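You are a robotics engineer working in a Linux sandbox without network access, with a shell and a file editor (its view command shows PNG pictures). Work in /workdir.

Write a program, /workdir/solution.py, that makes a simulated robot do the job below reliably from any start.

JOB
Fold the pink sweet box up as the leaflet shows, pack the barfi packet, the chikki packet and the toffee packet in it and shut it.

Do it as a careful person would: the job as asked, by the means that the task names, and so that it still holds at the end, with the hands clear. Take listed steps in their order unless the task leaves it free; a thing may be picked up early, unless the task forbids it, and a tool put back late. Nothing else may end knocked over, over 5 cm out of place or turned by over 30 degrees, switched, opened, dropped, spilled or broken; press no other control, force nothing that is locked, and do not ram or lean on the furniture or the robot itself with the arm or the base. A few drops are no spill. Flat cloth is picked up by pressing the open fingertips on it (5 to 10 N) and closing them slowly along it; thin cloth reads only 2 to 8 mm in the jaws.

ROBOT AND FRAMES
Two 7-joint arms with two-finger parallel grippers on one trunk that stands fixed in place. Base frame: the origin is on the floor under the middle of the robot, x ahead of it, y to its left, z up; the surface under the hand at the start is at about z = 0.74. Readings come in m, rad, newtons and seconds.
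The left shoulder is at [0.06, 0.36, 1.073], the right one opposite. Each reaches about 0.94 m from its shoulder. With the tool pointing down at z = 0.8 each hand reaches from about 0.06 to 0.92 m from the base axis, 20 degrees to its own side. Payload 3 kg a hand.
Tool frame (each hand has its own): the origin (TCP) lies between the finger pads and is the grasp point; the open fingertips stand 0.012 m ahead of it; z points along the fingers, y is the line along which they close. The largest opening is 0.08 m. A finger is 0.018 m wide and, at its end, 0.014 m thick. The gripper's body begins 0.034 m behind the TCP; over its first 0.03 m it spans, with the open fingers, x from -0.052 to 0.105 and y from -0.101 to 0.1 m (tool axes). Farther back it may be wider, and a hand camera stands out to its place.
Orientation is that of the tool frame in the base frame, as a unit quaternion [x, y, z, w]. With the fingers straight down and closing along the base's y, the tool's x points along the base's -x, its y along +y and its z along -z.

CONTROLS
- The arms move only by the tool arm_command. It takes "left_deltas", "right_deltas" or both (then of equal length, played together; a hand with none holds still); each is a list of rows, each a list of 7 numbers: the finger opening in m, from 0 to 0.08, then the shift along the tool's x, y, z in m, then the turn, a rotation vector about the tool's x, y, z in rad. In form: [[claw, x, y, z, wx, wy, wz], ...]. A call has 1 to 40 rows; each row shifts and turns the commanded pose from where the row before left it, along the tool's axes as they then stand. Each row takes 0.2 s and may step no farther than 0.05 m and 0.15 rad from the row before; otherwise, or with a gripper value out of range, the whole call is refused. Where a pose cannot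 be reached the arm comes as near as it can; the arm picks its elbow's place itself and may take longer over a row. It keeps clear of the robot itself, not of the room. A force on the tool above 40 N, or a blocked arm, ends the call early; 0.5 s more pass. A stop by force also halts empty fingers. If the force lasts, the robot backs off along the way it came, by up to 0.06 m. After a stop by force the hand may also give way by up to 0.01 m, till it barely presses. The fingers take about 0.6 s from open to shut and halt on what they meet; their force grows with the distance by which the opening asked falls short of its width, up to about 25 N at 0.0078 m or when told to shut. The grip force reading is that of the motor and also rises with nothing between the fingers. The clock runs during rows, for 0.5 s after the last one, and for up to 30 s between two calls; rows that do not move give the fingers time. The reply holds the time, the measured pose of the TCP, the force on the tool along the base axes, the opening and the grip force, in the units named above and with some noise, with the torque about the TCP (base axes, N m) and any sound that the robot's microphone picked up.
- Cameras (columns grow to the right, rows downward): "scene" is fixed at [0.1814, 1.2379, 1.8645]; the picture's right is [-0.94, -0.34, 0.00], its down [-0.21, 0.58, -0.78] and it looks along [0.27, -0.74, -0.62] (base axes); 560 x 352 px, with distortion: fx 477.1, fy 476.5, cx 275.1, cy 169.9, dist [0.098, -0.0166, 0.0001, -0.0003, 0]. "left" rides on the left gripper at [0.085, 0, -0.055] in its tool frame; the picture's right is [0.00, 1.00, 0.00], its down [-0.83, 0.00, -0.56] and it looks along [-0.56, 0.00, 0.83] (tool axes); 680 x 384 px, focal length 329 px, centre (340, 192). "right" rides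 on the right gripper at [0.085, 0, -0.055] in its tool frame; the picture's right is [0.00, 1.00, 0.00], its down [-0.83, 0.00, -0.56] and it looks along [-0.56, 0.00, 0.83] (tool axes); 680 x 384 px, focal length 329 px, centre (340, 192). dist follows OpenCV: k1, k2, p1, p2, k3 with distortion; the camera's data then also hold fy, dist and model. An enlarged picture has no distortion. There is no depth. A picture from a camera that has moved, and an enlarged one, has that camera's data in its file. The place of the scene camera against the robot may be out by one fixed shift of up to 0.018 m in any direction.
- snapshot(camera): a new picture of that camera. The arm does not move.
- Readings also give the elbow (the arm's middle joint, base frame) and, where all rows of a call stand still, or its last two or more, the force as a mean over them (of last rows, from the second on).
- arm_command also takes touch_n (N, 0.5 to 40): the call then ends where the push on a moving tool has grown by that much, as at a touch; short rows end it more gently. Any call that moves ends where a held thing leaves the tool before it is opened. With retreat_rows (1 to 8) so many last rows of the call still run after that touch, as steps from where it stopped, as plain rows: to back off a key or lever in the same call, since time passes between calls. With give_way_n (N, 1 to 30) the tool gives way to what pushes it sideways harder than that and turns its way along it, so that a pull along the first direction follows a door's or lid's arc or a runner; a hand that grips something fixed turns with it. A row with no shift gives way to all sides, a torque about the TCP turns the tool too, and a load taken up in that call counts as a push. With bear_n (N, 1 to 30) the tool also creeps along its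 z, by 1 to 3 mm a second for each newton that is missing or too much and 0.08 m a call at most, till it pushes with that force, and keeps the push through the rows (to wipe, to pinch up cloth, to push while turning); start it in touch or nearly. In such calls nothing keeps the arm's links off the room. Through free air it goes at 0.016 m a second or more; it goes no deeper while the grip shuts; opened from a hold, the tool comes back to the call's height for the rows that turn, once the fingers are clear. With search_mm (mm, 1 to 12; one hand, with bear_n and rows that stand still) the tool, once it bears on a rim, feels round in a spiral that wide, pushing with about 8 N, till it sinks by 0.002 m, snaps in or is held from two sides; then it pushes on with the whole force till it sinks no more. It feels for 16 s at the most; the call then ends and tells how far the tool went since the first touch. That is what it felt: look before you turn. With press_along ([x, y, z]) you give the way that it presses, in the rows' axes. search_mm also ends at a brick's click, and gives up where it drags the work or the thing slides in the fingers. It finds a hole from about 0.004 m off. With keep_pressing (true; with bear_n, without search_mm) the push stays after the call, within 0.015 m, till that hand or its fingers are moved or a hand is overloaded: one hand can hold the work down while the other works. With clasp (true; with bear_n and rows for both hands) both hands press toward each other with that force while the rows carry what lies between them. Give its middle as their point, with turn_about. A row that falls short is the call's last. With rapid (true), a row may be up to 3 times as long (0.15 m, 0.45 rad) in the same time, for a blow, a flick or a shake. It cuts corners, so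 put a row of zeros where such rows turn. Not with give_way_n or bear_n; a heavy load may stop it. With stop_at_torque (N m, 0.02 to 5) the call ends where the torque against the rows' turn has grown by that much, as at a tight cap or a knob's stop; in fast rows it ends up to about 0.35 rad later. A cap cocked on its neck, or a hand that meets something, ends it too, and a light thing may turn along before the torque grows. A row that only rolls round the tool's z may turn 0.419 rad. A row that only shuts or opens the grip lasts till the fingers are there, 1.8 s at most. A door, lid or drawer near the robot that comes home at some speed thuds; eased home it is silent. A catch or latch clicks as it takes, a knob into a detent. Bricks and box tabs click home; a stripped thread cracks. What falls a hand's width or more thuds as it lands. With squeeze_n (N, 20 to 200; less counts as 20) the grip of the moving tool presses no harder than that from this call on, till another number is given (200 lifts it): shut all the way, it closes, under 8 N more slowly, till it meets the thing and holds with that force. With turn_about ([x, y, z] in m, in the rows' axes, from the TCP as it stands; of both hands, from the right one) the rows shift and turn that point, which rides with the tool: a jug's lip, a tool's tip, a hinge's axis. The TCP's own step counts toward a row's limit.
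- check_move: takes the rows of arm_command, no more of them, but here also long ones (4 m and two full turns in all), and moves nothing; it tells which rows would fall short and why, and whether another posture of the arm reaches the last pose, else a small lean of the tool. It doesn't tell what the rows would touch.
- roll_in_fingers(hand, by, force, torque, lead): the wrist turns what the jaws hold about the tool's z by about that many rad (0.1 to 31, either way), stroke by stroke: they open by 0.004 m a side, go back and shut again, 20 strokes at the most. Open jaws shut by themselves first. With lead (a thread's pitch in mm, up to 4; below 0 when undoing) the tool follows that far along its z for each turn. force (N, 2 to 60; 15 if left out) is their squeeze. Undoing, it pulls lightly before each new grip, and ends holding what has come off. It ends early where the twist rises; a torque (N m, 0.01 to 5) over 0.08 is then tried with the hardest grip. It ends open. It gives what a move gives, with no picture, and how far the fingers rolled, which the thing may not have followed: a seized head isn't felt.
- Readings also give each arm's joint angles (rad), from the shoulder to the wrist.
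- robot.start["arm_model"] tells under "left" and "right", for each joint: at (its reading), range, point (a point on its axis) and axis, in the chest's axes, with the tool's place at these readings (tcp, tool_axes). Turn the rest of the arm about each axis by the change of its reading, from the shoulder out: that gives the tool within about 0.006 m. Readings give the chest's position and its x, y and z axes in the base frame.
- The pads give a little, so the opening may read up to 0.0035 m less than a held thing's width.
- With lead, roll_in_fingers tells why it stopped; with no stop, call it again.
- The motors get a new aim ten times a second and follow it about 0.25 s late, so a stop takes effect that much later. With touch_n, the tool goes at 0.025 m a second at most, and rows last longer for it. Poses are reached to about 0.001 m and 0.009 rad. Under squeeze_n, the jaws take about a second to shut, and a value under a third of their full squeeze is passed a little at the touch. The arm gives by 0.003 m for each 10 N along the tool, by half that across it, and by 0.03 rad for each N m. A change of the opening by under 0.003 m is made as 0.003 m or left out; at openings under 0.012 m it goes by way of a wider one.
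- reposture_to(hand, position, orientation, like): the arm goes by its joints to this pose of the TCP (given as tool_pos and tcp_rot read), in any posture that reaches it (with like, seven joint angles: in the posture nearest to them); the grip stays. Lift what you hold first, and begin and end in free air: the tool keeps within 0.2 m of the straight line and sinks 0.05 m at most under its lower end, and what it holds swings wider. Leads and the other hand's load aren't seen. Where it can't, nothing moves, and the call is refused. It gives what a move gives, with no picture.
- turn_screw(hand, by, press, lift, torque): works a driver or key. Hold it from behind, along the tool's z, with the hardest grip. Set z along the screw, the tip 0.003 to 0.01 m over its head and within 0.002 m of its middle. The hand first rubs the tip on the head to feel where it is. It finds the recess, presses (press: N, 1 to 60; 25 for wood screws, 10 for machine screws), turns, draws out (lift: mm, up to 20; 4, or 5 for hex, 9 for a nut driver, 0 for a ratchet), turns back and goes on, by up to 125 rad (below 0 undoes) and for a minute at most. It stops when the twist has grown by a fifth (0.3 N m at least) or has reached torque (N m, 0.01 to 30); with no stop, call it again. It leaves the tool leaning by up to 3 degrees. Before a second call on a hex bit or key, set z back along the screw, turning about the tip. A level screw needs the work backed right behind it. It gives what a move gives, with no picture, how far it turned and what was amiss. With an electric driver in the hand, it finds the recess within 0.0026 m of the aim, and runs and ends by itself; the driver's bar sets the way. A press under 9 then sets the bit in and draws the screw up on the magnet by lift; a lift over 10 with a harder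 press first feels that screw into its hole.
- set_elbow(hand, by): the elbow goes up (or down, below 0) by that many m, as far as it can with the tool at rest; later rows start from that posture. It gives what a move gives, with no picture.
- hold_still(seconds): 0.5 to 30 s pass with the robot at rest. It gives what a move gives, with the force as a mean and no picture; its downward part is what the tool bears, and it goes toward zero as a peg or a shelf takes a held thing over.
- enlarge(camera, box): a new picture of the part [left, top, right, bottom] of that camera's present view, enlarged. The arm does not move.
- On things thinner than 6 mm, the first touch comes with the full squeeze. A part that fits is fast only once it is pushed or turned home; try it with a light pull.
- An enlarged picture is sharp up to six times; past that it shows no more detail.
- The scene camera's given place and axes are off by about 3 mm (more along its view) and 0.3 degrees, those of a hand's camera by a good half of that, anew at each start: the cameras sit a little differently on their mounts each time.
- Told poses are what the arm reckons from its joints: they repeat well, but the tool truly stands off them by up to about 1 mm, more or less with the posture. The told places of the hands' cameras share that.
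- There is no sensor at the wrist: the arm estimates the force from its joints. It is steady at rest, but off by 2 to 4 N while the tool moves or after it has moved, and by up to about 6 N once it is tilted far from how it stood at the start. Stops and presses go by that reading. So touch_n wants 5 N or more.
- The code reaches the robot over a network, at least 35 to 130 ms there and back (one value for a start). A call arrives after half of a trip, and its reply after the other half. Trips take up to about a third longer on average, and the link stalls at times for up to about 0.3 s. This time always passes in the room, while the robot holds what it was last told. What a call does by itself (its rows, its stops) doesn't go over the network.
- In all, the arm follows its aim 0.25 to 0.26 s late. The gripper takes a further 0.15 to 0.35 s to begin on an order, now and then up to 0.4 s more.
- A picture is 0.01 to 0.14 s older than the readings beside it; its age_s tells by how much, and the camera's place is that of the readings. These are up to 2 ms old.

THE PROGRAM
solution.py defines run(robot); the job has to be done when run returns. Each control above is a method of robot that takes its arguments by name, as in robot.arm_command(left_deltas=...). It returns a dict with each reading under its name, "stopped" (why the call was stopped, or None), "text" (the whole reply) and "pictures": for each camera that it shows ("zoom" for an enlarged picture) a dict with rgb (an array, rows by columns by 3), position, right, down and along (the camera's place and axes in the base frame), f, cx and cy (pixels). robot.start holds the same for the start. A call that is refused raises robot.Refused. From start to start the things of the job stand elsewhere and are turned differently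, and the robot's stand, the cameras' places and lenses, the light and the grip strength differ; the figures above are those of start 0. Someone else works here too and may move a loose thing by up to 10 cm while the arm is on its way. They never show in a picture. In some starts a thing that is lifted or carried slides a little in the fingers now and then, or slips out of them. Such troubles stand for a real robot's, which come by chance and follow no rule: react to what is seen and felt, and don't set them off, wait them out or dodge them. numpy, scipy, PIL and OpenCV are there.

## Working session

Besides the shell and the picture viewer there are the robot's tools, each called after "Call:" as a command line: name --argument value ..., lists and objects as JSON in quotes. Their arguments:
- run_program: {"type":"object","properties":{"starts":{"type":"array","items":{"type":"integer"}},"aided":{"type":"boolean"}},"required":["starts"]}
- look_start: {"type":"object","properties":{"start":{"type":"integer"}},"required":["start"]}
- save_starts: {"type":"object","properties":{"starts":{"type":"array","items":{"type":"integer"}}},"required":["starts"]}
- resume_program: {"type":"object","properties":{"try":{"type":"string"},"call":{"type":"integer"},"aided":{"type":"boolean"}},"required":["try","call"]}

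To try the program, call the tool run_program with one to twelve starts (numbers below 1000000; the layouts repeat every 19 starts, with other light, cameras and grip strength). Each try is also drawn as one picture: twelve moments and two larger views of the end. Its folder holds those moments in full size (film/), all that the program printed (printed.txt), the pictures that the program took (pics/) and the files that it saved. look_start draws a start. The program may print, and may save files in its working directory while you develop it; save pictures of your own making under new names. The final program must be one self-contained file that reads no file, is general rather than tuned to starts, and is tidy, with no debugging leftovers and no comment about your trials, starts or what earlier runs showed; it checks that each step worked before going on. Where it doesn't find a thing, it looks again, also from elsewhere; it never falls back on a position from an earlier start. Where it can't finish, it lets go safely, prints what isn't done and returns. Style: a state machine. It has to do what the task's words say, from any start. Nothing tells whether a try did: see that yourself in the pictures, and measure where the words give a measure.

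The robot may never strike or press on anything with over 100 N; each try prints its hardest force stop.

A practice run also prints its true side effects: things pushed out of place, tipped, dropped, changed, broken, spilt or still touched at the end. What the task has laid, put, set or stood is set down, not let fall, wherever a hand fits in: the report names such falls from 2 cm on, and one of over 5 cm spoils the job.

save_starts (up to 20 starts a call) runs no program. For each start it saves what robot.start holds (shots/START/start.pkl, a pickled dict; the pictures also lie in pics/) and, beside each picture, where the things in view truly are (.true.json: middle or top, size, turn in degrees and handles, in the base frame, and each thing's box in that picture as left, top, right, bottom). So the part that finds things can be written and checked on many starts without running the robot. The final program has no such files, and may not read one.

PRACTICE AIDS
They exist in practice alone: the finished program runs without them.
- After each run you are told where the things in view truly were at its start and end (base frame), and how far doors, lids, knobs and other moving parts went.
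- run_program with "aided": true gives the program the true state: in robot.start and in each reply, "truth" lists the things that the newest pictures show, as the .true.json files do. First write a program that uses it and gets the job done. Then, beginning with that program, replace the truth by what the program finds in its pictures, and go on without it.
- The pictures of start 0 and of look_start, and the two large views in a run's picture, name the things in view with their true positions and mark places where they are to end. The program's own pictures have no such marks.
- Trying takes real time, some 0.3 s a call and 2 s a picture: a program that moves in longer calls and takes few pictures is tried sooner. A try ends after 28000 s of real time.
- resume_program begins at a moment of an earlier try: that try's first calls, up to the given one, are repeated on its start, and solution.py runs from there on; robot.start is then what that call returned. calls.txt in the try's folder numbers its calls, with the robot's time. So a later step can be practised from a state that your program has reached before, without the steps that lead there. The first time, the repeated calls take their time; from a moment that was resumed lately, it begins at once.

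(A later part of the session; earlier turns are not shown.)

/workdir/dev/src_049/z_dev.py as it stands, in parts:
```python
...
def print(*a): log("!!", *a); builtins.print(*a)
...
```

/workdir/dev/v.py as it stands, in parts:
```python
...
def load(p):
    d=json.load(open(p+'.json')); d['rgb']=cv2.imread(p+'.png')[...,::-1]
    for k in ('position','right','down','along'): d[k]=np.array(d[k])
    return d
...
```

```bash
cd /workdir && cat src/c_vision.py src/z_dev.py; cat dev/mk.py dev/mv.sh dev/rl.sh dev/r.py dev/ed.py
```

```text
# ---------------------------------------------------------------- vision

class Picture:
    """A hand camera's picture; mount is the camera's offset (mm) and turn on its bracket."""

    def __init__(self, data, mount=np.zeros(6), hands=()):
        self.rgb = cv2.GaussianBlur(data["rgb"].astype(np.float32), (0, 0), 0.7)
        self.size = vec(*self.rgb.shape[1::-1])
        self.focal, self.centre = data["f"], vec(data["cx"], data["cy"]) - 0.5
        self.told = (1000 * np.array(data["position"]),
                     np.array([data["right"], data["down"], data["along"]]))
        self.hands = hands
        self.remount(mount)
        r, g, b = cv2.split(self.rgb)
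        light, magenta = r + g + b + 30, np.minimum(r + b - 2 * g, r - g)
        self.layers = np.dstack([light, magenta, np.clip((magenta / light - 0.025) / 0.04, 0, 1)])

    def remount(self, mount):
        position, axes = self.told
        self.position, self.axes = position + mount[:3] @ axes, turn(mount[3:]) @ axes

    def project(self, points):
        q = (points - self.position) @ self.axes.T
        return self.centre + self.focal * q[..., :2] / np.maximum(q[..., 2:], 1)

    def on_level(self, pixels, z):
        """Where the rays through these pixels meet a level plane."""
        rays = np.insert((pixels - self.centre) / self.focal, 2, 1, axis=-1) @ self.axes
        return self.position + rays * (z - self.position[2]) / np.minimum(rays[..., 2:], -1e-3)

    def shows(self, points, margin=4):
        """Which points lie within the picture and are not hidden by a hand."""
        pixels = self.project(points)
        seen = ((pixels > margin) & (pixels < self.size - margin)).all(-1)
        for tcp, R, blocks in self.hands:
            start = (self.position - tcp) @ R
            rays = (points - self.position) @ R + 1e-9
            for block in blocks:
                a, b = (block[:, 0] - start) / rays, (block[:, 1] - start) / rays
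                enter, leave = np.minimum(a, b).max(-1), np.maximum(a, b).min(-1)
                seen &= ~((enter < leave) & (enter > 0) & (enter < 1))
        return seen

    def sample(self, pixels, image=None):
        xy = pixels.reshape(-1, pixels.shape[-2], 2).astype(np.float32)
        image = self.layers if image is None else image
        values = cv2.remap(image, xy, None, cv2.INTER_LINEAR, borderMode=cv2.BORDER_REPLICATE)
        return values.reshape(pixels.shape[:-1] + image.shape[2:])

    def card_edges(self, pixels, normals, reach):
        """Along each normal: how far off the clearest edge of pink card is, and how clear."""
        steps = np.arange(-reach - 2.5, reach + 2.6, 0.5)
        light, magenta, pink = np.moveaxis(
            self.sample(pixels[:, None] + normals[:, None] * steps[:, None]), -1, 0)
        inside, outside = slice(2, -6), slice(6, -2)
        total = light[:, inside] + light[:, outside]
        hue = (magenta[:, inside] - magenta[:, outside]) / total / 0.025
        shade = np.abs(light[:, inside] - light[:, outside]) / total / 0.12
        return best_peaks(np.maximum(hue, shade) * pink[:, :-8], steps[4:-4], reach)


def best_peaks(response, steps, reach):
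    """In each row the place and height of the best peak, near ones being preferred."""
    before, middle, after = response[:, :-2], response[:, 1:-1], response[:, 2:]
    worth = np.tanh(middle) * (1 - 0.4 * np.abs(steps[1:-1]) / reach)
    worth[(middle < before) | (middle < after)] = 0
    best = np.arange(len(worth)), worth.argmax(1)
    bend = np.maximum(2 * middle[best] - before[best] - after[best], 1e-6)
    fine = np.clip((after[best] - before[best]) / bend / 2, -0.5, 0.5)
    return steps[1:-1][best[1]] + fine / 2, np.minimum(middle[best], 1) * (worth[best] > 0)


def least_squares_step(pixels_at, x, normals, offsets, weights, prior, spread):
    """One Gauss-Newton step that moves outline pixels along their normals onto found edges."""
    here = pixels_at(x)
    J = np.array([((pixels_at(x + 0.01 * e) - here) * normals).sum(1) / 0.01
                  for e in np.eye(len(x))]).T
    A = (J.T * weights) @ J + np.diag(spread ** -2.0)
    return x + np.linalg.solve(A, (J.T * weights) @ offsets + (prior - x) / spread ** 2)


class Card:
    """Points on the outlines and faces of the panels, to compare a box with a picture."""

    GRID_ZERO = vec(130, 250)

    def __init__(self):
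        edges, faces = [], []
        self.masks = np.zeros((len(PANELS), 500, 430), np.uint8)
        for i, (_, point, axis, outline) in enumerate(PANELS.values()):
            corners = np.array(outline, float)
            cv2.fillPoly(self.masks[i], [np.round(corners + self.GRID_ZERO).astype(np.int32)], 1)
            way = np.sign(cv2.contourArea(corners.astype(np.float32), True))
            for a, b in zip(corners, np.roll(corners, -1, 0)):
                length = np.linalg.norm(b - a)
                along, count = (b - a) / length, max(1, round(length / 6))
                for p in a + np.outer(np.arange(count) + 0.5, b - a) / count:
                    edges.append((i, *p, 0, way * along[1], -way * along[0], 0, self.crease(i, p)))
            core = cv2.erode(self.masks[i], np.ones((9, 9), np.uint8))[::12, ::12]
            faces += [(i, *(p * 12 - self.GRID_ZERO), 0) for p in np.argwhere(core)[:, ::-1]]
        edges, faces = np.array(edges), np.array(faces)
        self.edge_panel, self.edge_point = edges[:, 0].astype(int), edges[:, 1:4]
        self.edge_out, self.edge_crease = edges[:, 4:7], edges[:, 7].astype(int)
        self.face_panel, self.face_point = faces[:, 0].astype(int), faces[:, 1:]

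    @staticmethod
    def crease(panel, p):
        """Number of the panel whose hinge runs through this outline point; 0 on a cut edge."""
        for k, (name, (parent, _, _, outline)) in enumerate(PANELS.items()):
            if parent and list(PANELS)[panel] in (name, parent):
                other = outline if k != panel else PANELS[parent][3]
                if cv2.pointPolygonTest(np.float32(other), tuple(p), True) > -0.6:
                    return k
        return 0

    @staticmethod
    def place(frames, panel, points):
        return np.einsum("nij,nj->ni", frames[0][panel], points) + frames[1][panel]

    def visible(self, frames, picture, panel, points):
        """The points on the face that is turned to the camera, and which of them it sees."""
        R, t = frames
        eye = np.einsum("kji,kj->ki", R, picture.position - t)
        points = points + np.outer(np.sign(eye[panel, 2]) * HALF_CARD, Z)
        world = self.place(frames, panel, points)
        local = (world - t[:, None]) @ R
        face = (np.sign(eye[:, 2]) * HALF_CARD)[:, None]
        share = (face - local[..., 2]) / (eye[:, 2:] - local[..., 2] + 1e-9)
        hit = local[..., :2] + share[..., None] * (eye[:, None, :2] - local[..., :2])
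        cell = np.clip(np.round(hit + self.GRID_ZERO), 0, (429, 499)).astype(int)
        covered = self.masks[np.arange(len(R))[:, None], cell[..., 1], cell[..., 0]] > 0
        return points, ~(covered & (share > 0.003) & (share < 1)).any(0) & picture.shows(world)

    def outline(self, box, picture):
        """The visible outline: panels, points on them, pixels, outward normals and weights."""
        frames, panel = box.frames(), self.edge_panel
        bend = np.abs([0, *box.angles.values()])[self.edge_crease]
        mitred = self.edge_point + self.edge_out * HALF_CARD * sin(bend)[:, None]
        points, seen = self.visible(frames, picture, panel, mitred)
        pixels, inward, along = (picture.project(self.place(frames, panel, points + step))
                                 for step in (0, -self.edge_out, np.cross(Z, self.edge_out)))
        normals = (along - pixels)[:, ::-1] * (1, -1)
        length = np.linalg.norm(normals, axis=1) + 1e-9
        depth = ((pixels - inward) * normals).sum(1) / length
        normals *= (np.sign(depth) / length)[:, None]
        weights = np.where(self.edge_crease, 0.4, 1) * np.minimum(length, 1)
        keep = seen & (np.abs(depth) > 0.12) & ((bend > 35) | (self.edge_crease == 0))
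        return panel[keep], points[keep], pixels[keep], normals[keep], weights[keep]

    def faces(self, box, picture):
        frames = box.frames()
        points, seen = self.visible(frames, picture, self.face_panel, self.face_point)
        return self.place(frames, self.face_panel, points)[seen]

    def evidence(self, box, picture):
        """How much of the picture speaks for this box, and the share of its outline found."""
        _, _, pixels, normals, weights = self.outline(box, picture)
        faces = self.faces(box, picture)
        if len(pixels) < 10 or len(faces) < 10:
            return 0.0, 0.0
        found = picture.card_edges(pixels, normals, 1.5)[1] @ weights
        not_pink = (1 - picture.sample(picture.project(faces))[:, 2]).sum()
        return found - 0.3 * weights.sum() - 0.7 * not_pink, found / weights.sum()

    def edge_offsets(self, box, picture, reach):
        panel, points, pixels, normals, weights = self.outline(box, picture)
        if len(pixels) < 10:
            return panel, points, normals, 0 * weights, 0 * weights
        offsets, clear = picture.card_edges(pixels, normals, reach)
        return panel, points, normals, offsets, 0.5 * weights * clear ** 2 / (1 + (3 * offsets / reach) ** 2)

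    def refine(self, box, picture, loose, reaches=(8, 6, 4, 3, 2, 2)):
        """Fit the box's place, and its creases within their spreads, to the picture's edges."""
        def build(x):
            return box.placed(*x[:3]).folded(dict(zip(loose, x[3:])))

        x = prior = vec(*box.origin[:2], box.yaw, *(box.angles[name] for name in loose))
        for reach in reaches:
            panel, points, *found = self.edge_offsets(build(x), picture, reach)
            x = least_squares_step(
                lambda y: picture.project(self.place(build(y).frames(), panel, points)),
                x, *found, prior, vec(10, 10, 5, *loose.values()))
        return build(x)

    def scan(self, box, picture, creases, low, high):
        """The common fold of these creases that suits the picture best."""
        return max((box.folded(dict.fromkeys(creases, a)) for a in np.arange(low, high + 1, 2.5)),
                   key=lambda b: self.evidence(b, picture)[0])

    def track(self, box, picture, creases, span):
        """Fit a box that stands about right; the creases named may be anywhere in the span."""
        if box.angles["right inner wall"] > 45:
            loose, swinging = dict.fromkeys(("lid", "flap", "left wing", "right wing"), 3), ("lid",)
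        else:
            loose, swinging = {name: 3 for name in HINGES if "wall" not in name}, ("back", "front")
        box = self.refine(box, picture, loose)
        for name in swinging:
            angle = box.angles[name]
            if abs(angle) > 10 and name not in creases:
                box = self.scan(box, picture, [name], min(angle, 92) - 20, min(angle + 20, 92))
        if creases:
            box = self.scan(box, picture, creases, *span)
        return self.refine(box, picture, loose, (6, 4, 3, 2, 2))

    def locate(self, box, picture, creases=(), span=None, shapes=({},), shift=110, swing=32):
        """The box as the picture shows it, moved or not, and the share of its outline found."""
        guesses = [box.folded(shape) for shape in shapes]
        found = [self.track(b, picture, creases, span) for b in guesses]
        if max(self.evidence(b, picture)[1] for b in found) < 0.7:
            found += [self.track(b, picture, creases, span)
                      for guess in guesses for b in self.search(guess, picture, shift, swing)]
        best = max(found, key=lambda b: self.evidence(b, picture)[0])
        return best, self.evidence(best, picture)[1]

    def search(self, box, picture, shift, swing):
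        """Places near the box's own at which its faces best cover what is pink."""
        faces = box.from_base(self.place(box.frames(), self.face_panel, self.face_point))[::5]
        pink = cv2.GaussianBlur(picture.layers[..., 2], (0, 0), 3)
        pink[[0, -1]] = pink[:, [0, -1]] = 0.6
        steps = np.arange(-shift, shift + 1, 7.0)
        origins = box.origin + np.stack(np.meshgrid(steps, steps, 0), -1).reshape(-1, 3)
        ranked = []
        for yaw in box.yaw + np.arange(-swing, swing + 1, 4.0):
            points = origins[:, None] + faces @ turn(Z, yaw).T
            cover = picture.sample(picture.project(points), pink).mean(1)
            ranked += [(cover[i], *origins[i, :2], yaw) for i in np.argsort(cover)[-12:]]
        places = []
        for _, *place in sorted(ranked, reverse=True):
            if len(places) < 6 and all(np.abs(np.subtract(place, p) * (1, 1, 2)).max() > 12 for p in places):
                places.append(place)
        return [box.placed(*place) for place in places]

    def calibrate(self, box, views):
        """From (side, picture) views of the flat blank: its place and both cameras' mounts."""
        def build(x):
            mounts = {LEFT: x[4:10], RIGHT: x[10:]}
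            for side, picture in views:
                picture.remount(mounts[side])
            return Box(x[:3], x[3]), mounts

        def pixels_at(x):
            frames = build(x)[0].frames()
            return np.vstack([picture.project(self.place(frames, *edges[:2]))
                              for (_, picture), edges in zip(views, found)])

        x = prior = vec(*box.origin, box.yaw, *np.zeros(12))
        spread = vec(20, 20, 0.8, 5, *2 * [1.6, 1.6, 3.5, 0.18, 0.18, 0.18])
        for reach in (10, 8, 6, 4, 3, 2, 2):
            found = [self.edge_offsets(build(x)[0], picture, reach) for _, picture in views]
            normals, offsets, weights = (np.concatenate([f[k] for f in found]) for k in (2, 3, 4))
            x = least_squares_step(pixels_at, x, normals, offsets, 0.4 * weights, prior, spread)
        return build(x)


def plan_grid(x0, x1, y0, y1, z, cell):
    return np.stack(np.meshgrid(np.arange(x0, x1, cell), np.arange(y0, y1, cell), z), -1)[:, :, 0]


def pink_middle(picture, z):
    """The middle of the largest pink patch on the table, or None."""
    grid = plan_grid(200, 1000, -500, 700, z, 4)
    pink = (picture.sample(picture.project(grid))[..., 2] > 0.7) & picture.shows(grid)
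    count, labels, stats, _ = cv2.connectedComponentsWithStats(pink.astype(np.uint8))
    if count > 1 and stats[1:, cv2.CC_STAT_AREA].max() > 2000:
        return grid[labels == 1 + stats[1:, cv2.CC_STAT_AREA].argmax()].mean(0)
    return None


def leaflet_foot(picture, blank_faces, y0, y1):
    """The least x of the leaflet standing behind the blank, between y0 and y1."""
    x, _, z = blank_faces.mean(0)
    grid = plan_grid(x + 60, x + 600, y0 - 300, y1 + 100, z, 4)
    light, _, pink = np.moveaxis(picture.sample(picture.project(grid)), -1, 0)
    card_light = np.median(picture.sample(picture.project(blank_faces))[:, 0])
    paper = ((light > 0.9 * card_light) & (pink < 0.7) & picture.shows(grid)).astype(np.uint8)
< truncated lines 277-278 >
...E, np.ones((3, 3)))
    count, labels, stats, _ = cv2.connectedComponentsWithStats(paper)
    sheet = np.isin(labels, [k for k in range(1, count) if stats[k, cv2.CC_STAT_AREA] > 600])
    sheet &= (grid[..., 1] > y0) & (grid[..., 1] < y1)
    return grid[sheet][:, 0].min() if sheet.any() else np.inf


class Packet:
    """A flat packet with a coloured wrapper; a place is its top's middle and its yaw."""

    THICK, LABEL = 16.0, vec(0.93, 0.816, 0)

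    def __init__(self, name, length, width, colour):
        self.name, self.length, self.width, self.colour = name, length, width, colour

    def wrapper(self, picture):
        """Per pixel: the wrapper's colour, from about 0 to 1, and how white it is."""
        return np.dstack([self.colour(*cv2.split(picture.rgb), picture.layers[..., 0]), picture.rgb.min(2) + 10])

    def guess(self, picture, middle, reach):
        """The place round this middle where a rim of the packet's size and colour lies."""
        x, y, z = middle
        grid = plan_grid(x - reach, x + reach, y - reach, y + reach, z, 2)
        colour, light = np.moveaxis(picture.sample(picture.project(grid), self.wrapper(picture)), -1, 0)
        shown = picture.shows(grid)
        colour = np.float32(np.clip(colour, 0, 1) * shown)
        label = np.float32(np.clip(2 * light / np.median(light) - 2, 0, 1) * shown)
        offsets, best = plan_grid(-76, 77, -76, 77, 0, 2), (-np.inf, None)
        for yaw in range(0, 180, 5):
            beyond = (np.abs(offsets @ turn(Z, yaw))[..., :2] - (self.length / 2, self.width / 2)).max(-1)
            rim, around, inside = (np.float32(m) / m.sum() for m in (
                (beyond > -6) & (beyond < 2), (beyond > 8) & (beyond < 16), beyond < -6))
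            coloured = cv2.filter2D(colour, -1, rim - around, borderType=cv2.BORDER_CONSTANT)
            labelled = cv2.filter2D(label, -1, inside - around, borderType=cv2.BORDER_CONSTANT)
            score = coloured * (1 + np.maximum(labelled, 0))
            if score.max() > best[0]:
                best = score.max(), vec(*grid.reshape(-1, 3)[score.argmax()], yaw)
        return best[1]

    def outline(self, place, picture):
        """Points of the silhouette and the label's border, their outward ways, which are which."""
        eye = (picture.position - place[:3]) @ turn(Z, place[3])
        points, outward = [], []
        half = vec(self.length / 2, self.width / 2, 0)
        for out, along in ((U, V), (-U, V), (V, U), (-V, U)):
            low = -self.THICK * Z * ((eye - out * half) @ out > 0)
            for k in np.linspace(-0.8, 0.8, round(half @ along / 3)):
                p = (out + k * along) * half
                points += [p + low, p * self.LABEL]
                outward += [out, out]
        return np.array(points), np.array(outward), np.arange(len(points)) % 2 == 1

    def fit(self, picture, place):
        """The place fitted to the picture's edges, and the share of the outline found."""
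        def world(x, local):
            return x[:3] + local @ turn(Z, x[3]).T

        image, x = self.wrapper(picture), place
        face = picture.project(world(x, plan_grid(-35, 36, -14, 15, 0, 7)))
        label_up = np.median(picture.sample(face, image)[..., 0]) < 0.15
        for reach in (16, 12, 9, 6, 4, 3, 2):
            points, outward, on_label = (a[::1 if label_up else 2] for a in self.outline(x, picture))
            pixels, along = (picture.project(world(x, points + d)) for d in (0, np.cross(Z, outward)))
            normals = (along - pixels)[:, ::-1] * (-1, 1)
            normals /= np.linalg.norm(normals, axis=1, keepdims=True) + 1e-9
            steps = np.arange(-reach - 1, reach + 1.1, 0.5)
            colour, light = np.moveaxis(
                picture.sample(pixels[:, None] + normals[:, None] * steps[:, None], image), -1, 0)
            darker = (light[:, :-2] - light[:, 2:]) / light.max(1, keepdims=True) / 0.12
            rim = np.clip(3 * np.roll(colour, -4, 1)[:, 1:-1] + 0.5, 0, 1)
            paler = (colour[:, :-2] - colour[:, 2:]) / 0.15 * np.clip(3 * colour[:, :-2] + 0.5, 0, 1)
            offsets, clear = best_peaks(np.where(on_label[:, None], darker * rim, paler), steps[1:-1], reach)
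            shown = picture.shows(world(x, points))
            weights = shown * np.where(on_label, 1, 0.1) * clear ** 2 / (1 + (3 * offsets / reach) ** 2)
            x = least_squares_step(lambda y: picture.project(world(y, points)), x, normals, offsets,
                                   weights, place, vec(15, 15, 15, 8))
        return x, ((clear > 0.3) & shown).mean()

    def spot(self, picture, middle, reach):
        return self.fit(picture, self.guess(picture, middle, reach))


def green(r, g, b, light):
    return 7 * np.minimum(g - r, g - b) / light - 0.1


def orange(r, g, b, light):
    """Deeper in colour than wood, or, where it shines, of a hue between wood and pink."""
    deep = 4 * np.min([r - b, 3 * (r - g), 4 * (g - b)], 0) - light
    return np.maximum(deep, 14 * np.minimum(r - 2 * g + b, g - b - 0.3 * (r - g))) / light


def blue(r, g, b, light):
    return 7 * np.minimum(b - r, b - g) / light


PACKETS = Packet("barfi", 105, 54, green), Packet("chikki", 110, 46, orange), Packet("toffee", 95, 50, blue)


# ---------------------------------------------------------------- dev hooks
import json, pickle, time, builtins
np.set_printoptions(suppress=True, precision=1, linewidth=200)
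LOG = open("log.txt", "w"); REC = []
def log(*a): builtins.print(*a, file=LOG); LOG.flush()
def print(*a): log("!!", *a); builtins.print(*a)
SH = {"front": "F", "back": "B", "lid": "L", "flap": "T"}; TN = {"front wall": "front", "back wall": "back", "lid": "lid", "tuck flap": "flap"}
for _n in NAME.values():
    for _p, _s in (("front ear", "fe"), ("back ear", "be"), ("outer wall", "o"), ("wall top", "t"), ("inner wall", "i"), ("wing", "w")):
        SH[f"{_n} {_p}"] = _n[0] + _s; TN[f"{_n} {_p}".replace("wing", "lid wing")] = f"{_n} {_p}"
G = dict(calls=0, truth=[], t=0, pics=0)
class Proxy:
    def __init__(s, r): s.r = r; s.start = r.start; s.Refused = r.Refused
    def __getattr__(s, k):
        def f(**kw):
            G["calls"] += 1
            r = getattr(s.r, k)(**kw); G["t"] = r.get("t", G["t"])
            if "truth" in r: G["truth"] = r["truth"]
            if k == "snapshot": G["data"] = r["pictures"][kw["camera"]]
            for ln in r["text"].split("\n"):
                if k not in ("snapshot", "set_elbow") and not ln.startswith(("t:", "left_", "right_", "chest", "left joints", "right joints", "stops so far", "hardest press", "truth")) and "as was asked" not in ln and "elbow" not in ln: log(f"   >> #{G['calls']}", ln[:200])
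            if k in ("set_elbow", "reposture_to"): builtins.print(f"#{G['calls']} elbow {kw['hand']}", np.array(G["job"].arms.reply[kw["hand"] + "_elbow"]) * 1000, np.array(r[kw["hand"] + "_elbow"]) * 1000, r[kw["hand"] + "_joint angles"], file=MOV)
            if k == "arm_command":
                a = G["job"].arms; a.reply = r
                builtins.print(f"#{G['calls']} {G['t']:.1f}", *[f"{NAME[s_][0]}{a.where(s_)} F{a.force(s_)} g{a.width(s_):.1f}" + (f" M{100 * a.torque(s_)}" if a.where(s_)[1] < -240 and a.where(s_)[2] < 50 else "") for s_ in NAME if NAME[s_] + "_deltas" in kw], "touch" if r["stopped"] else "", " ".join(f"{SH[n]}={v:.1f}" for n, v in sorted(tang().items()) if abs(v) > 1.5), tpose(a.box), "|", *[f"{n_[0]}e{np.array(r[n_ + '_elbow']) * 1000} {np.round(np.degrees(r[n_ + '_joint angles']))}" for n_ in NAME.values()], file=MOV, flush=True)
            return r
        return f
MOV = open("moves.txt", "w")
def tang(): return {TN[t["name"][15:]]: t["now"] for t in G["truth"] if "now" in t and t["name"][15:] in TN}
def tpose(box):
    T = {TN.get(t["name"][15:], t["name"][15:]): t for t in G["truth"] if t["name"].startswith("pink")}
    A = tang(); ref = Box((0, 0, 0), 0).folded(A); R, t = ref.frames(); names = list(PANELS); a = []; b = []
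    for n, th in T.items():
        if n == "": a.append(0); b.append(complex(*th["centre"][:2]))
        elif n in PANELS and "pivot" in th:
            par = PANELS[n][0]; q = par
            while q != "floor" and q in A: q = PANELS[q][0]
            if q != "floor": continue
            p = vec(*PANELS[n][1], 0)
            if "ear" in n: p[0] = -90 if "front" in n else 90
            if "wing" in n: p[0] = 175.8
            w = R[names.index(par)] @ p + t[names.index(par)]; a.append(complex(*w[:2])); b.append(complex(*th["pivot"][:2]))
    if len(a) < 3: return "?"
    a = np.array(a); b = 1000 * np.array(b); r = ((b - b.mean()) * np.conj(a - a.mean())).sum(); r /= abs(r); o = b.mean() - r * a.mean()
    e = box.from_base((o.real, o.imag, 740))
    return f"true{e[:2]} {np.degrees(np.angle(r)) - box.yaw:.1f}"
def wrap(cls, name, after):
    f = getattr(cls, name)
    def g(self, *a, **k):
        t0 = time.time(); r = f(self, *a, **k); after(self, r, time.time() - t0, *a, **k); return r
    setattr(cls, name, g)
def _pic(job, r, dt, side):
    r.call = G["calls"]; r.side = side
    REC.append(dict(call=G["calls"], side=side, hands=r.hands, mount=job.mounts[side], box=(job.arms.box.origin, job.arms.box.yaw, job.arms.box.angles), truth=G["truth"], cam={k: v for k, v in G["data"].items() if k != "rgb"}))
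    pickle.dump(REC, open("rec.pkl", "wb"))
wrap(Job, "picture", _pic)
def _loc(card, r, dt, box, pic, creases=(), span=None, shapes=0, **k):
    b, share = r; A = tang()
    for x in REC:
        if x["call"] == pic.call: x.update(creases=creases, span=span, out=(b.origin, b.yaw, b.angles))
    pickle.dump(REC, open("rec.pkl", "wb"))
    log(f"  look#{pic.call}{NAME[pic.side][0]} {share:.2f} at {b.origin[:2]} {b.yaw:.1f} {tpose(b)}", " ".join(f"{SH[n]}={v:.0f}" + (f"/{A[n]:.0f}" if n in A and abs(A[n] - v) > 2.5 else "") for n, v in b.angles.items() if n in creases or (n in A and abs(A[n] - v) > 2.5) or (n in ("back", "lid") and abs(v) > 5)), f"{dt:.1f}s" if dt > 2.5 else "")
wrap(Card, "locate", _loc)
wrap(Card, "calibrate", lambda c, r, dt, box, views: log("  calib z", round(r[0].origin[2], 1), tpose(r[0]), *[np.round(m, 2).tolist() for m in r[1].values()], [round(c.evidence(r[0], p)[1], 2) for _, p in views]))
def _fit(p, r, dt, pic, place):
    t = [t for t in G["truth"] if t["name"].startswith(p.name)]
    log(f"  fit#{pic.call} {p.name} {r[1]:.2f} {r[0]}", t and (r[0][:3] - 1000 * np.array(t[0]["centre"]) - (0, 0, 8), round((r[0][3] - t[0]["yaw"] + 90) % 180 - 90, 1), t[0]["tilt"]))
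wrap(Packet, "fit", _fit)
_steps = Job.steps
def steps(job):
    global RESUME
    if RESUME: RESUME = min(RESUME, key=lambda r: sum(np.linalg.norm(job.arms.measured(k)[0] - r["aim"][k][0]) for k in NAME) + 100 * abs(r["t"] - job.robot.start["t"]))
    G["job"] = job; skip = RESUME and RESUME["step"]
    if RESUME: G["t"] = job.robot.start["t"]
    if RESUME:
        job.arms.box = Box(*RESUME["box"]); job.mounts = {k: np.array(v) for k, v in RESUME["mounts"].items()}; job.holder, job.grip = RESUME["hold"]
        job.leaflet = RESUME["leaflet"]; job.calibrated = True; job.seated = set(RESUME.get("seated", NAME)); job.arms.opening = RESUME["opening"]; G["calls"] = RESUME["calls"]
        job.arms.aim = {k: (np.array(p), np.array(R)) for k, (p, R) in RESUME["aim"].items()}
    for step in _steps(job):
        if skip and step[0] != skip: continue
        skip = None
        if step[0] in (STOP or '').split(',') or (STOP == "next" and step[0] != RESUME["step"]): return
        b = job.arms.box
        builtins.print(repr(dict(t=G["t"], step=step[0], calls=G["calls"], box=(b.origin.tolist(), b.yaw, {k: float(v) for k, v in b.angles.items()}), mounts={k: v.tolist() for k, v in job.mounts.items()}, hold=(job.holder, job.grip), leaflet=job.leaflet and float(job.leaflet), seated=list(job.seated), opening={k: float(v) for k, v in job.arms.opening.items()}, aim={k: (p.tolist(), R.tolist()) for k, (p, R) in job.arms.aim.items()})), file=open("states.txt", "a"))
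        log(f"== {step[0]} #{G['calls']} t={G['t']:.0f}"); builtins.print("==", step[0], file=MOV)
        yield step
    log(f"== end #{G['calls']} t={G['t']:.0f}")
Job.steps = steps
_run = run
def run(robot): _run(Proxy(robot))
"""mk.py [final] [stop=NAME] [resume=RUN:STEP]"""
import sys,glob
o=dict(a.split('=',1) if '=' in a else (a,1) for a in sys.argv[1:])
s=''.join(open(f).read() for f in sorted(glob.glob('/workdir/src/[a-y]_*.py')))
if 'final' not in o:
    R='None'
    if 'resume' in o:
        R=[]
        for spec in o['resume'].split(','):
            run,step=spec.split(':')
            R.append([l for l in open(f'/workdir/runs/{run}/states.txt') if step in eval(l,{'inf':1e9})['step']][0].strip().replace('inf','1e9')); print(run,'call',eval(R[-1])['calls'],eval(R[-1])['step'])
        R='['+','.join(R)+']'
    s+=f"\nRESUME = {R}\nSTOP = {o.get('stop')!r}\n"+open('/workdir/src/z_dev.py').read()
if 'extra' in o: s+=open(o['extra']).read()
open('/workdir/solution.py','w').write(s); compile(s,'solution.py','exec')
#!/bin/bash
# mv.sh RUN from to [drop-regex]
sed -n "/== $2/,/== $3/p" /workdir/runs/$1/moves.txt | sed -E "s/ \|.*//; s/ (${4:-XX})=[-0-9.]+//g; s/\.[0-9]([] ])/\1/g; s/ +/ /g; s/\[ /[/g" | cut -c1-150
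#!/bin/bash
# rl.sh RUN l|r [from to]: the roll in detail
python3 - "$@" <<'P'
import sys,re
run,s=sys.argv[1:3]; lo,hi=(int(x) for x in (sys.argv[3:5] or (0,9999)))
log=open(f'/workdir/runs/{run}/log.txt').read()
for l in open(f'/workdir/runs/{run}/moves.txt'):
    m=re.match(r'#(\d+) (\S+) '+s+r'\[(.*?)\] F\[(.*?)\] g(\S+)',l)
    if not m or not lo<=int(m[1])<=hi: continue
    p=[float(x) for x in m[3].split()]; F=[float(x) for x in m[4].split()]
    if abs(p[1])>115 or p[2]>112 or f'{s}t=' not in l: continue
    A=dict(re.findall(r' (\w+)=([-.\d]+)',l.split('|')[0])); o,t,i=(float(A.get(s+k,'nan')) for k in 'oti')
    print(m[1],f'v{abs(p[1]):.1f} z{p[2]:.1f} F{F[0]:.0f},{F[1]:.0f},{F[2]:.0f} g{m[5]} o{o:.0f} t{t:.0f} sum{o+t+i-90:.1f}','B'+A.get('B','')[:2],*[x[:20] for x in re.findall(f'>> #{m[1]} (.*)',log)])
P
exec(open('/workdir/dev/v.py').read())
import glob
def recs(run):
    R=pickle.load(open(f'/workdir/runs/{run}/rec.pkl','rb'))
    files=[f for f in sorted(glob.glob(f'/workdir/runs/{run}/pics/*.png'),key=lambda f:int(f.split('/')[-1].split('_')[0])) if '/000_' not in f and 'scene' not in f]
    files=files[-len(R):]
    for x,f in zip(R,files): x['file']=f[:-4]
    return R
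def picof(x,mount=None):
    d=dict(x['cam']); d['rgb']=cv2.imread(x['file']+'.png')[...,::-1]
    return Picture(d,x['mount'] if mount is None else mount,x['hands']),d['rgb']
def tile(ims,cols,out='/workdir/pics/m.png'):
    while len(ims)%cols: ims.append(ims[0]*0)
    cv2.imwrite(out,np.vstack([np.hstack(ims[r:r+cols]) for r in range(0,len(ims),cols)]))
def sub(p,*pairs):
    p='/workdir/src/'+p; s=open(p).read()
    for a,b in pairs:
        assert s.count(a)==1,(p,a,s.count(a)); s=s.replace(a,b)
    open(p,'w').write(s)
```

```bash
cd /workdir && for s in 33 21; do echo "=== $s"; grep -v "^  look#\|^  fit#" runs/056_start$s/log.txt | cut -c1-200 | head -70; done
```

```text
=== 33
== find the blank #0 t=0
== calibrate the cameras #3 t=3
  calib z 740.5 true[0.1 1.1] -0.0 [-0.46, -0.59, 1.94, -0.11, -0.01, -0.07] [0.38, 0.22, 4.72, 0.01, -0.0, -0.05] [np.float64(0.98), np.float64(0.97), np.float64(0.93), np.float64(0.93)]
== lift the front wall #14 t=22
   >> #28 right hand out of reach, approached as far as the arm can: row 9 (row 9: the arm would meet the robot's body; short by 0.001 m and 0.0 rad)
== fold the front wall #31 t=45
== raise the back wall #47 t=78
== fold the back wall #83 t=142
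== fold the right back ear #103 t=191
== fold the right front ear #134 t=243
== fold the left back ear #148 t=269
== fold the left front ear #181 t=322
== straighten the back wall #196 t=350
== roll the left wall #206 t=362
   >> #246 heard: click, click
== roll the right wall #258 t=434
   >> #340 heard: click, click
== fold the right wing #346 t=545
== fold the left wing #372 t=583
== fold the flap #405 t=633
== pack the barfi packet #421 t=662
== pack the chikki packet #452 t=710
== pack the toffee packet #478 t=749
   >> #482 the right forearm leant on something, up to 28 N
   >> #482 stopped in row 4 (right hand): the arm was blocked (forearm on something outside); the commanded pose is now the measured one
   >> #483 the right forearm leant on something, up to 44 N
   >> #483 stopped in row 3 (right hand): the arm was blocked; the commanded pose is now the measured one
!! pack the toffee packet: a move was stopped: stopped in row 3 (right hand): the arm was blocked; the commanded pose is now the measured one
   >> #484 the right forearm leant on something, up to 36 N
   >> #485 the right forearm leant on something, up to 33 N
   >> #485 stopped in row 3 (right hand): the arm was blocked; the commanded pose is now the measured one
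   >> #486 the right forearm leant on something, up to 41 N
   >> #486 stopped in row 3 (right hand): the arm was blocked; the commanded pose is now the measured one
!! pack the toffee packet: a move was stopped: stopped in row 3 (right hand): the arm was blocked; the commanded pose is now the measured one
   >> #498 the right forearm leant on something, up to 37 N
   >> #498 stopped in row 4 (right hand): the arm was blocked (forearm on something outside); the commanded pose is now the measured one
   >> #499 the right forearm leant on something, up to 45 N
   >> #499 stopped in row 3 (right hand): the arm was blocked (forearm on something outside); the commanded pose is now the measured one
!! pack the toffee packet: a move was stopped: stopped in row 3 (right hand): the arm was blocked (forearm on something outside); the commanded pose is now the measured one
   >> #500 the right forearm leant on something, up to 10 N
   >> #501 the right forearm leant on something, up to 14 N
   >> #501 stopped in row 9 (right hand): the arm was blocked; the commanded pose is now the measured one
   >> #502 the right forearm leant on something, up to 24 N
   >> #502 stopped in row 5 (right hand): the arm was blocked; the commanded pose is now the measured one
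!! pack the toffee packet: a move was stopped: stopped in row 5 (right hand): the arm was blocked; the commanded pose is now the measured one
   >> #503 the right forearm leant on something, up to 5 N
   >> #504 the right forearm leant on something, up to 18 N
   >> #504 stopped in row 2 (right hand): the arm was blocked; the commanded pose is now the measured one
   >> #505 the right forearm leant on something, up to 33 N
   >> #505 stopped in row 2 (right hand): the arm was blocked (forearm on something outside); the commanded pose is now the measured one
!! pack the toffee packet: a move was stopped: stopped in row 2 (right hand): the arm was blocked (forearm on something outside); the commanded pose is now the measured one
   >> #506 the right forearm leant on something, up to 10 N
   >> #507 the right forearm leant on something, up to 26 N
   >> #507 stopped in row 2 (right hand): the arm was blocked; the commanded pose is now the measured one
   >> #508 the right forearm leant on something, up to 49 N
   >> #508 stopped in row 2 (right hand): the arm was blocked (forearm on something outside); the commanded pose is now the measured one
!! pack the toffee packet: a move was stopped: stopped in row 2 (right hand): the arm was blocked (forearm on something outside); the commanded pose is now the measured one
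   >> #509 the right forearm leant on something, up to 9 N
   >> #510 the right forearm leant on something, up to 14 N
   >> #510 stopped in row 2 (right hand): the arm was blocked; the commanded pose is now the measured one
   >> #511 the right forearm leant on something, up to 26 N
   >> #511 stopped in row 2 (right hand): the arm was blocked; the commanded pose is now the measured one
!! pack the toffee packet: a move was stopped: stopped in row 2 (right hand): the arm was blocked; the commanded pose is now the measured one
   >> #512 the right forearm leant on something, up to 15 N
   >> #513 the right forearm leant on something, up to 22 N
   >> #513 stopped in row 2 (right hand): the arm was blocked; the commanded pose is now the measured one
   >> #514 the right forearm leant on something, up to 32 N
   >> #514 stopped in row 2 (right hand): the arm was blocked; the commanded pose is now the measured one
!! pack the toffee packet: a move was stopped: stopped in row 2 (right hand): the arm was blocked; the commanded pose is now the measured one
   >> #515 the right forearm leant on something, up to 11 N
=== 21
== find the blank #0 t=0
== calibrate the cameras #3 t=3
  calib z 739.1 true[0.2 0.4] -0.2 [-0.34, 1.25, 5.17, -0.01, -0.01, 0.16] [-0.66, -0.25, 0.5, 0.07, 0.1, -0.11] [np.float64(0.96), np.float64(0.96), np.float64(0.98), np.float64(0.97)]
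== lift the front wall #14 t=23
   >> #28 right hand out of reach, approached as far as the arm can: row 10 (row 10: the arm would meet the robot's body; short by 0.002 m and 0.0 rad)
== fold the front wall #31 t=48
== raise the back wall #47 t=82
== fold the back wall #84 t=149
== fold the right back ear #104 t=198
== fold the right front ear #135 t=251
== fold the left back ear #149 t=280
== fold the left front ear #181 t=334
== straighten the back wall #197 t=364
== roll the left wall #208 t=377
   >> #241 stopped in row 11 (left hand): the held thing left the tool; the commanded pose is now the measured one
   >> #244 stopped in row 1 (right hand): the force on the tool passed its limit at 40 N (the readings are from after the stop); the commanded pose is now the measured one
!! roll the left wall: a move was stopped: stopped in row 1 (right hand): the force on the tool passed its limit at 40 N (the readings are from after the stop); the commanded pose is now the measured 
   >> #278 heard: click, click
== roll the right wall #287 t=498
   >> #333 stopped in row 11 (right hand): the held thing left the tool; the commanded pose is now the measured one
   >> #338 heard: click, click
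== fold the right wing #354 t=593
== fold the left wing #380 t=634
== fold the flap #414 t=686
== pack the barfi packet #430 t=715
   >> #444 right hand out of reach, approached as far as the arm can: row 6 (row 6: the arm is stretched; short by 0.003 m and 0.0 rad)
!! pack the barfi packet: the fingers had no room beside the barfi packet
   >> #469 right hand out of reach, approached as far as the arm can: row 2 (row 2: the arm is stretched; short by 0.005 m and 0.017 rad)
   >> #471 right hand out of reach, approached as far as the arm can: row 5 (row 5: the arm is stretched; short by 0.007 m and 0.0 rad)
   >> #472 right hand out of reach, approached as far as the arm can: row 22 (row 22: the arm is stretched; short by 0.003 m and 0.0 rad)
   >> #474 right hand out of reach, approached as far as the arm can: row 2 (row 2: the arm is stretched; short by 0.011 m and 0.0 rad)
!! pack the barfi packet: the fingers had no room beside the barfi packet
   >> #497 right hand out of reach, approached as far as the arm can: row 2 (row 2: the arm is stretched; short by 0.015 m and 0.035 rad)
   >> #499 right hand out of reach, approached as far as the arm can: row 3 (row 3: the arm is stretched; short by 0.014 m and 0.0 rad)
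   >> #500 right hand out of reach, approached as far as the arm can: row 32 (row 32: the arm is stretched; short by 0.003 m and 0.0 rad)
   >> #501 right hand out of reach, approached as far as the arm can: row 3 (row 3: the arm is stretched; short by 0.004 m and 0.0 rad)
   >> #503 right hand out of reach, approached as far as the arm can: row 1 (row 1: the arm is stretched; short by 0.01 m and 0.017 rad)
!! pack the barfi packet: the fingers had no room beside the barfi packet
   >> #526 right hand out of reach, approached as far as the arm can: row 2 (row 2: the arm is stretched; short by 0.006 m and 0.017 rad)
   >> #528 right hand out of reach, approached as far as the arm can: row 4 (row 4: the arm is stretched; short by 0.007 m and 0.0 rad)
   >> #529 right hand out of reach, approached as far as the arm can: row 26 (row 26: the arm is stretched; short by 0.003 m and 0.0 rad)
   >> #530 right hand out of reach, approached as far as the arm can: row 6 (row 6: the arm is stretched; short by 0.003 m and 0.0 rad)
   >> #532 right hand out of reach, approached as far as the arm can: row 2 (row 2: the arm is stretched; short by 0.007 m and 0.0 rad)
!! pack the barfi packet: the fingers had no room beside the barfi packet
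   >> #558 right hand out of reach, approached as far as the arm can: row 12 (row 12: the arm is stretched; short by 0.003 m and 0.0 rad)
== pack the chikki packet #575 t=944
== pack the toffee packet #601 t=986
   >> #605 the right forearm leant on something, up to 42 N
   >> #605 stopped in row 4 (right hand): the arm was blocked; the commanded pose is now the measured one
   >> #606 the right forearm leant on something, up to 47 N
   >> #606 stopped in row 2 (right hand): the arm was blocked (forearm on something outside); the commanded pose is now the measured one
!! pack the toffee packet: a move was stopped: stopped in row 2 (right hand): the arm was blocked (forearm on something outside); the commanded pose is now the measured one
   >> #618 the right forearm leant on something, up to 50 N
   >> #618 stopped in row 3 (right hand): the arm was blocked (forearm on something outside); the commanded pose is now the measured one
   >> #619 the right forearm leant on something, up to 17 N
!! pack the toffee packet: a move was stopped: stopped in row 3 (right hand): the arm was blocked (forearm on something outside); the commanded pose is now the measured one
   >> #631 the right forearm leant on something, up to 53 N
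   >> #631 stopped in row 4 (right hand): the arm was blocked (forearm on something outside); the commanded pose is now the measured one
   >> #632 the right forearm leant on something, up to 33 N
   >> #632 stopped in row 2 (right hand): the arm was blocked; the commanded pose is now the measured one
!! pack the toffee packet: a move was stopped: stopped in row 2 (right hand): the arm was blocked; the commanded pose is now the measured one
   >> #644 the right forearm leant on something, up to 46 N
   >> #644 stopped in row 4 (right hand): the arm was blocked (forearm on something outside); the commanded pose is now the measured one
   >> #645 the right forearm leant on something, up to 31 N
   >> #645 stopped in row 2 (right hand): the arm was blocked (forearm on something outside); the commanded pose is now the measured one
!! pack the toffee packet: a move was stopped: stopped in row 2 (right hand): the arm was blocked (forearm on something outside); the commanded pose is now the measured one
   >> #657 the right forearm leant on something, up to 33 N
   >> #657 stopped in row 3 (right hand): the arm was blocked; the commanded pose is now the measured one
   >> #658 the right forearm leant on something, up to 25 N
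   >> #658 stopped in row 3 (right hand): the arm was blocked (forearm on something outside); the commanded pose is now the measured one
```

```bash
cd /workdir && head -30 runs/056_start32/log.txt | cut -c1-220; head -3 runs/056_start32/states.txt | cut -c1-100; grep -o "'leaflet': [^,]*" runs/056_start*/states.txt | sort -u; ls runs/056_start32/pics | head; sed -n 272,283p src/c_vision.py
```

```text
== find the blank #0 t=0
  look#3l 0.77 at [428.6  60.1] 18.2 true[ 1.9 -2. ] 0.1  3.6s
== calibrate the cameras #3 t=2
  look#6l 0.98 at [427.9  60.6] 18.1 true[ 2.5 -2.8] 0.2 lbe=3/0 rbe=3/0 
  calib z 740.4 true[ 1.  -0.9] 0.2 [-0.58, 1.18, 2.25, 0.01, 0.07, -0.05] [0.74, -1.04, 2.54, 0.01, -0.01, 0.09] [np.float64(0.98), np.float64(0.81), np.float64(0.98), np.float64(0.97)]
== lift the front wall #14 t=24
  look#16r 0.97 at [430.4  58.5] 18.2 true[ 0.7 -0. ] 0.1 F=1 
  look#22r 0.97 at [430.4  58.5] 18.2 true[0.7 0.1] 0.1  
  look#30r 0.97 at [431.4  58.4] 18.6 true[0.7 0. ] 0.1 F=15 
== fold the front wall #30 t=48
  look#32r 0.97 at [431.4  58.5] 18.6 true[ 0.6 -0. ] 0.2 F=15 
  look#40r 0.97 at [430.6  59. ] 18.6 true[ 0.5 -0.1] 0.2  
  look#46r 0.82 at [431.4  59.8] 18.7 true[-0.  -1.3] 0.3 F=96/82 
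== raise the back wall #46 t=82
  look#51l 0.94 at [430.2  59.2] 18.8 true[ 0.7 -0.5] 0.1 B=-1 
  look#55l 0.97 at [429.7  59. ] 18.8 true[ 1.2 -0.5] 0.1  
   >> #58 left hand out of reach, approached as far as the arm can: row 15 (row 15: joint 2, 4 at its end (1 is at the shoulder); short by 0.007 m and 0.0 rad)
   >> #59 left hand out of reach, approached as far as the arm can: row 1 (row 1: joint 2, 4 at its end (1 is at the shoulder); short by 0.009 m and 0.0 rad)
   >> #60 left hand out of reach, approached as far as the arm can: row 1 (row 1: joint 2, 4 at its end (1 is at the shoulder); short by 0.011 m and 0.0 rad)
   >> #61 left hand out of reach, approached as far as the arm can: row 1 (row 1: joint 2, 4 at its end (1 is at the shoulder); short by 0.011 m and 0.0 rad)
   >> #62 left hand out of reach, approached as far as the arm can: row 1 (row 1: joint 2, 4 at its end (1 is at the shoulder); short by 0.031 m and 0.0 rad)
!! raise the back wall: it found no way there; nothing moved
   >> #64 left hand out of reach, approached as far as the arm can: row 1 (row 1: joint 2, 4 at its end (1 is at the shoulder); short by 0.031 m and 0.0 rad)
!! raise the back wall: it found no way there; nothing moved
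   >> #66 left hand out of reach, approached as far as the arm can: row 1 (row 1: joint 2, 4 at its end (1 is at the shoulder); short by 0.031 m and 0.0 rad)
!! raise the back wall: it found no way there; nothing moved
   >> #68 left hand out of reach, approached as far as the arm can: row 1 (row 1: joint 2, 4 at its end (1 is at the shoulder); short by 0.031 m and 0.0 rad)
!! raise the back wall: it found no way there; nothing moved
   >> #70 left hand out of reach, approached as far as the arm can: row 1 (row 1: joint 2, 4 at its end (1 is at the shoulder); short by 0.031 m and 0.0 rad)
!! raise the back wall: it found no way there; nothing moved
{'t': 0, 'step': 'find the blank', 'calls': 0, 'box': ([520.0, 100.0, 740.0], 0.0, {'front': 0.0, 'b
{'t': 2.3, 'step': 'calibrate the cameras', 'calls': 3, 'box': ([428.61661623311363, 60.113160921060
{'t': 24.2, 'step': 'lift the front wall', 'calls': 14, 'box': ([429.9079058717156, 59.2605582240736
runs/056_start21/states.txt:'leaflet': 890.0950385410646
runs/056_start21/states.txt:'leaflet': None
runs/056_start22/states.txt:'leaflet': 834.2371959747646
runs/056_start22/states.txt:'leaflet': None
runs/056_start24/states.txt:'leaflet': 796.3782016786529
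runs/056_start24/states.txt:'leaflet': None
runs/056_start26/states.txt:'leaflet': 897.5823128311141
runs/056_start26/states.txt:'leaflet': None
runs/056_start28/states.txt:'leaflet': 759.7930116582551
runs/056_start28/states.txt:'leaflet': None
runs/056_start32/states.txt:'leaflet': 555.0302805212161
runs/056_start32/states.txt:'leaflet': None
runs/056_start33/states.txt:'leaflet': 896.7921847516733
runs/056_start33/states.txt:'leaflet': None
runs/056_start34/states.txt:'leaflet': 852.1099365356449
runs/056_start34/states.txt:'leaflet': None
runs/056_start36/states.txt:'leaflet': 867.9219935039418
runs/056_start36/states.txt:'leaflet': None
runs/056_start37/states.txt:'leaflet': 851.7326821605718
runs/056_start37/states.txt:'leaflet': None
000_left.json
000_left.png
000_right.json
000_right.png
000_scene.json
000_scene.png
003_left.json
003_left.png
007_left.json
007_left.png
    x, _, z = blank_faces.mean(0)
    grid = plan_grid(x + 60, x + 600, y0 - 300, y1 + 100, z, 4)
    light, _, pink = np.moveaxis(picture.sample(picture.project(grid)), -1, 0)
    card_light = np.median(picture.sample(picture.project(blank_faces))[:, 0])
    paper = ((light > 0.9 * card_light) & (pink < 0.7) & picture.shows(grid)).astype(np.uint8)
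    paper = cv2.morphologyEx(paper, cv2.MORPH_OPEN, np.ones((3, 3)))
    paper = cv2.morphologyEx(paper, cv2.MORPH_CLOSE, np.ones((3, 3)))
    count, labels, stats, _ = cv2.connectedComponentsWithStats(paper)
    sheet = np.isin(labels, [k for k in range(1, count) if stats[k, cv2.CC_STAT_AREA] > 600])
    sheet &= (grid[..., 1] > y0) & (grid[..., 1] < y1)
    return grid[sheet][:, 0].min() if sheet.any() else np.inf
```

View /workdir/runs/056_start32/pics/003_left.png

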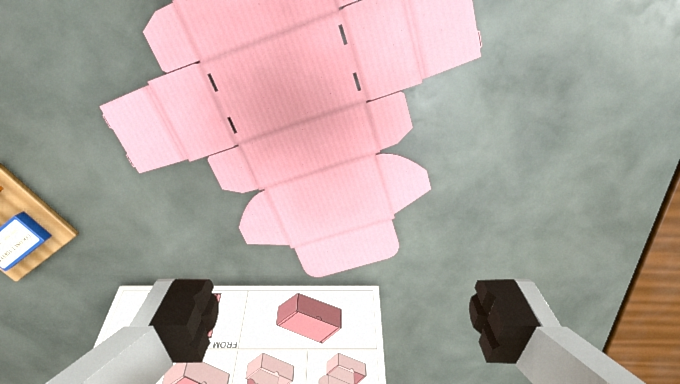

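```bash
cd /workdir && cat dev/v.py | head -30; ls dev; python3 - <<'P'
import json,glob
for s in range(19):
    t=json.load(open(glob.glob(f'/workdir/shots/{s}/pics/*scene.true.json')[0]))
    t=t if isinstance(t,list) else t.get('things',t)
    print(s,[(x['name'],[round(1000*v) for v in x['centre']],x.get('yaw'),[round(1000*v) for v in x.get('size',[])]) for x in t if 'leaflet' in x['name'] or x['name']=='pink sweet box'])
P
```

```text
import json,pickle,time,sys
exec(open('/workdir/src/a_model.py').read()+open('/workdir/src/b_arms.py').read()+open('/workdir/src/c_vision.py').read())
np.set_printoptions(suppress=True,precision=2,linewidth=160)
CARD=Card()
def load(p):
    d=json.load(open(p+'.json')); d['rgb']=cv2.imread(p+'.png')[...,::-1]
    for k in ('position','right','down','along'): d[k]=np.array(d[k])
    return d
def overlay(box,pic,raw,k=2):
    im=cv2.resize(np.ascontiguousarray(raw[...,::-1]),None,fx=k,fy=k,interpolation=cv2.INTER_CUBIC)
    _,_,px,n,w=CARD.outline(box,pic)
    if len(px):
        off,cl=pic.card_edges(px,n,1.5)
        for p,c,ww in zip(px,cl,w): cv2.circle(im,tuple(np.round(((p+.5)*k-.5)*8).astype(int)),10,(0,255,0) if c>.5 else (255,60,0),-1,cv2.LINE_AA,3)
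    return im
base.py
c1.py
drop.sh
ed.py
geo.py
lay.py
mk.py
mont.py
mv.sh
p1.py
prim.py
q1.py
q2.py
q3.py
q4.py
q5.py
q6.py
q7.py
q8.py
q9.py
r.py
rl.sh
sim.py
src_046
src_049
sw.py
t1.py
t2.py
t3.py
t4.py
t5.py
t6.py
t7.py
v.py
x1.py
x_roll.py
xd.py
0 [('pink sweet box', [569, 142, 741], -101.0, [186, 108, 3])]
1 [('pink sweet box', [513, 113, 741], -117.0, [186, 108, 3])]
2 [('pink sweet box', [531, 116, 741], -90.0, [186, 108, 3])]
3 [('pink sweet box', [527, 127, 741], -86.0, [186, 108, 3]), ('sweet box leaflet', [941, 141, 873], -85.0, [420, 193, 265])]
4 [('pink sweet box', [425, 73, 741], -80.0, [186, 108, 3])]
5 [('pink sweet box', [436, 131, 741], -97.0, [186, 108, 3]), ('sweet box leaflet', [887, 59, 873], -104.0, [420, 193, 265])]
6 [('pink sweet box', [612, 230, 741], -43.0, [186, 108, 3])]
7 [('pink sweet box', [571, 1, 741], -103.0, [186, 108, 3])]
8 [('pink sweet box', [537, -13, 741], -97.0, [186, 108, 3])]
9 [('pink sweet box', [506, 162, 741], -46.0, [186, 108, 3]), ('sweet box leaflet', [840, 29, 873], -99.0, [420, 193, 265])]
10 [('pink sweet box', [524, 172, 741], -88.0, [186, 108, 3])]
11 [('pink sweet box', [427, 113, 741], -72.0, [186, 108, 3])]
12 [('pink sweet box', [421, 148, 741], -83.0, [186, 108, 3]), ('sweet box leaflet', [894, 102, 873], -93.0, [420, 193, 265])]
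13 [('pink sweet box', [431, 59, 741], -72.0, [186, 108, 3]), ('sweet box leaflet', [842, -20, 873], -90.0, [420, 193, 265])]
14 [('pink sweet box', [603, 183, 741], -89.0, [186, 108, 3])]
15 [('pink sweet box', [467, 102, 741], -76.0, [186, 108, 3])]
16 [('pink sweet box', [422, 163, 741], -70.0, [186, 108, 3])]
17 [('pink sweet box', [508, 132, 741], -109.0, [186, 108, 3])]
18 [('pink sweet box', [522, 78, 741], -109.0, [186, 108, 3]), ('sweet box leaflet', [942, 30, 873], -90.0, [420, 193, 265])]
```

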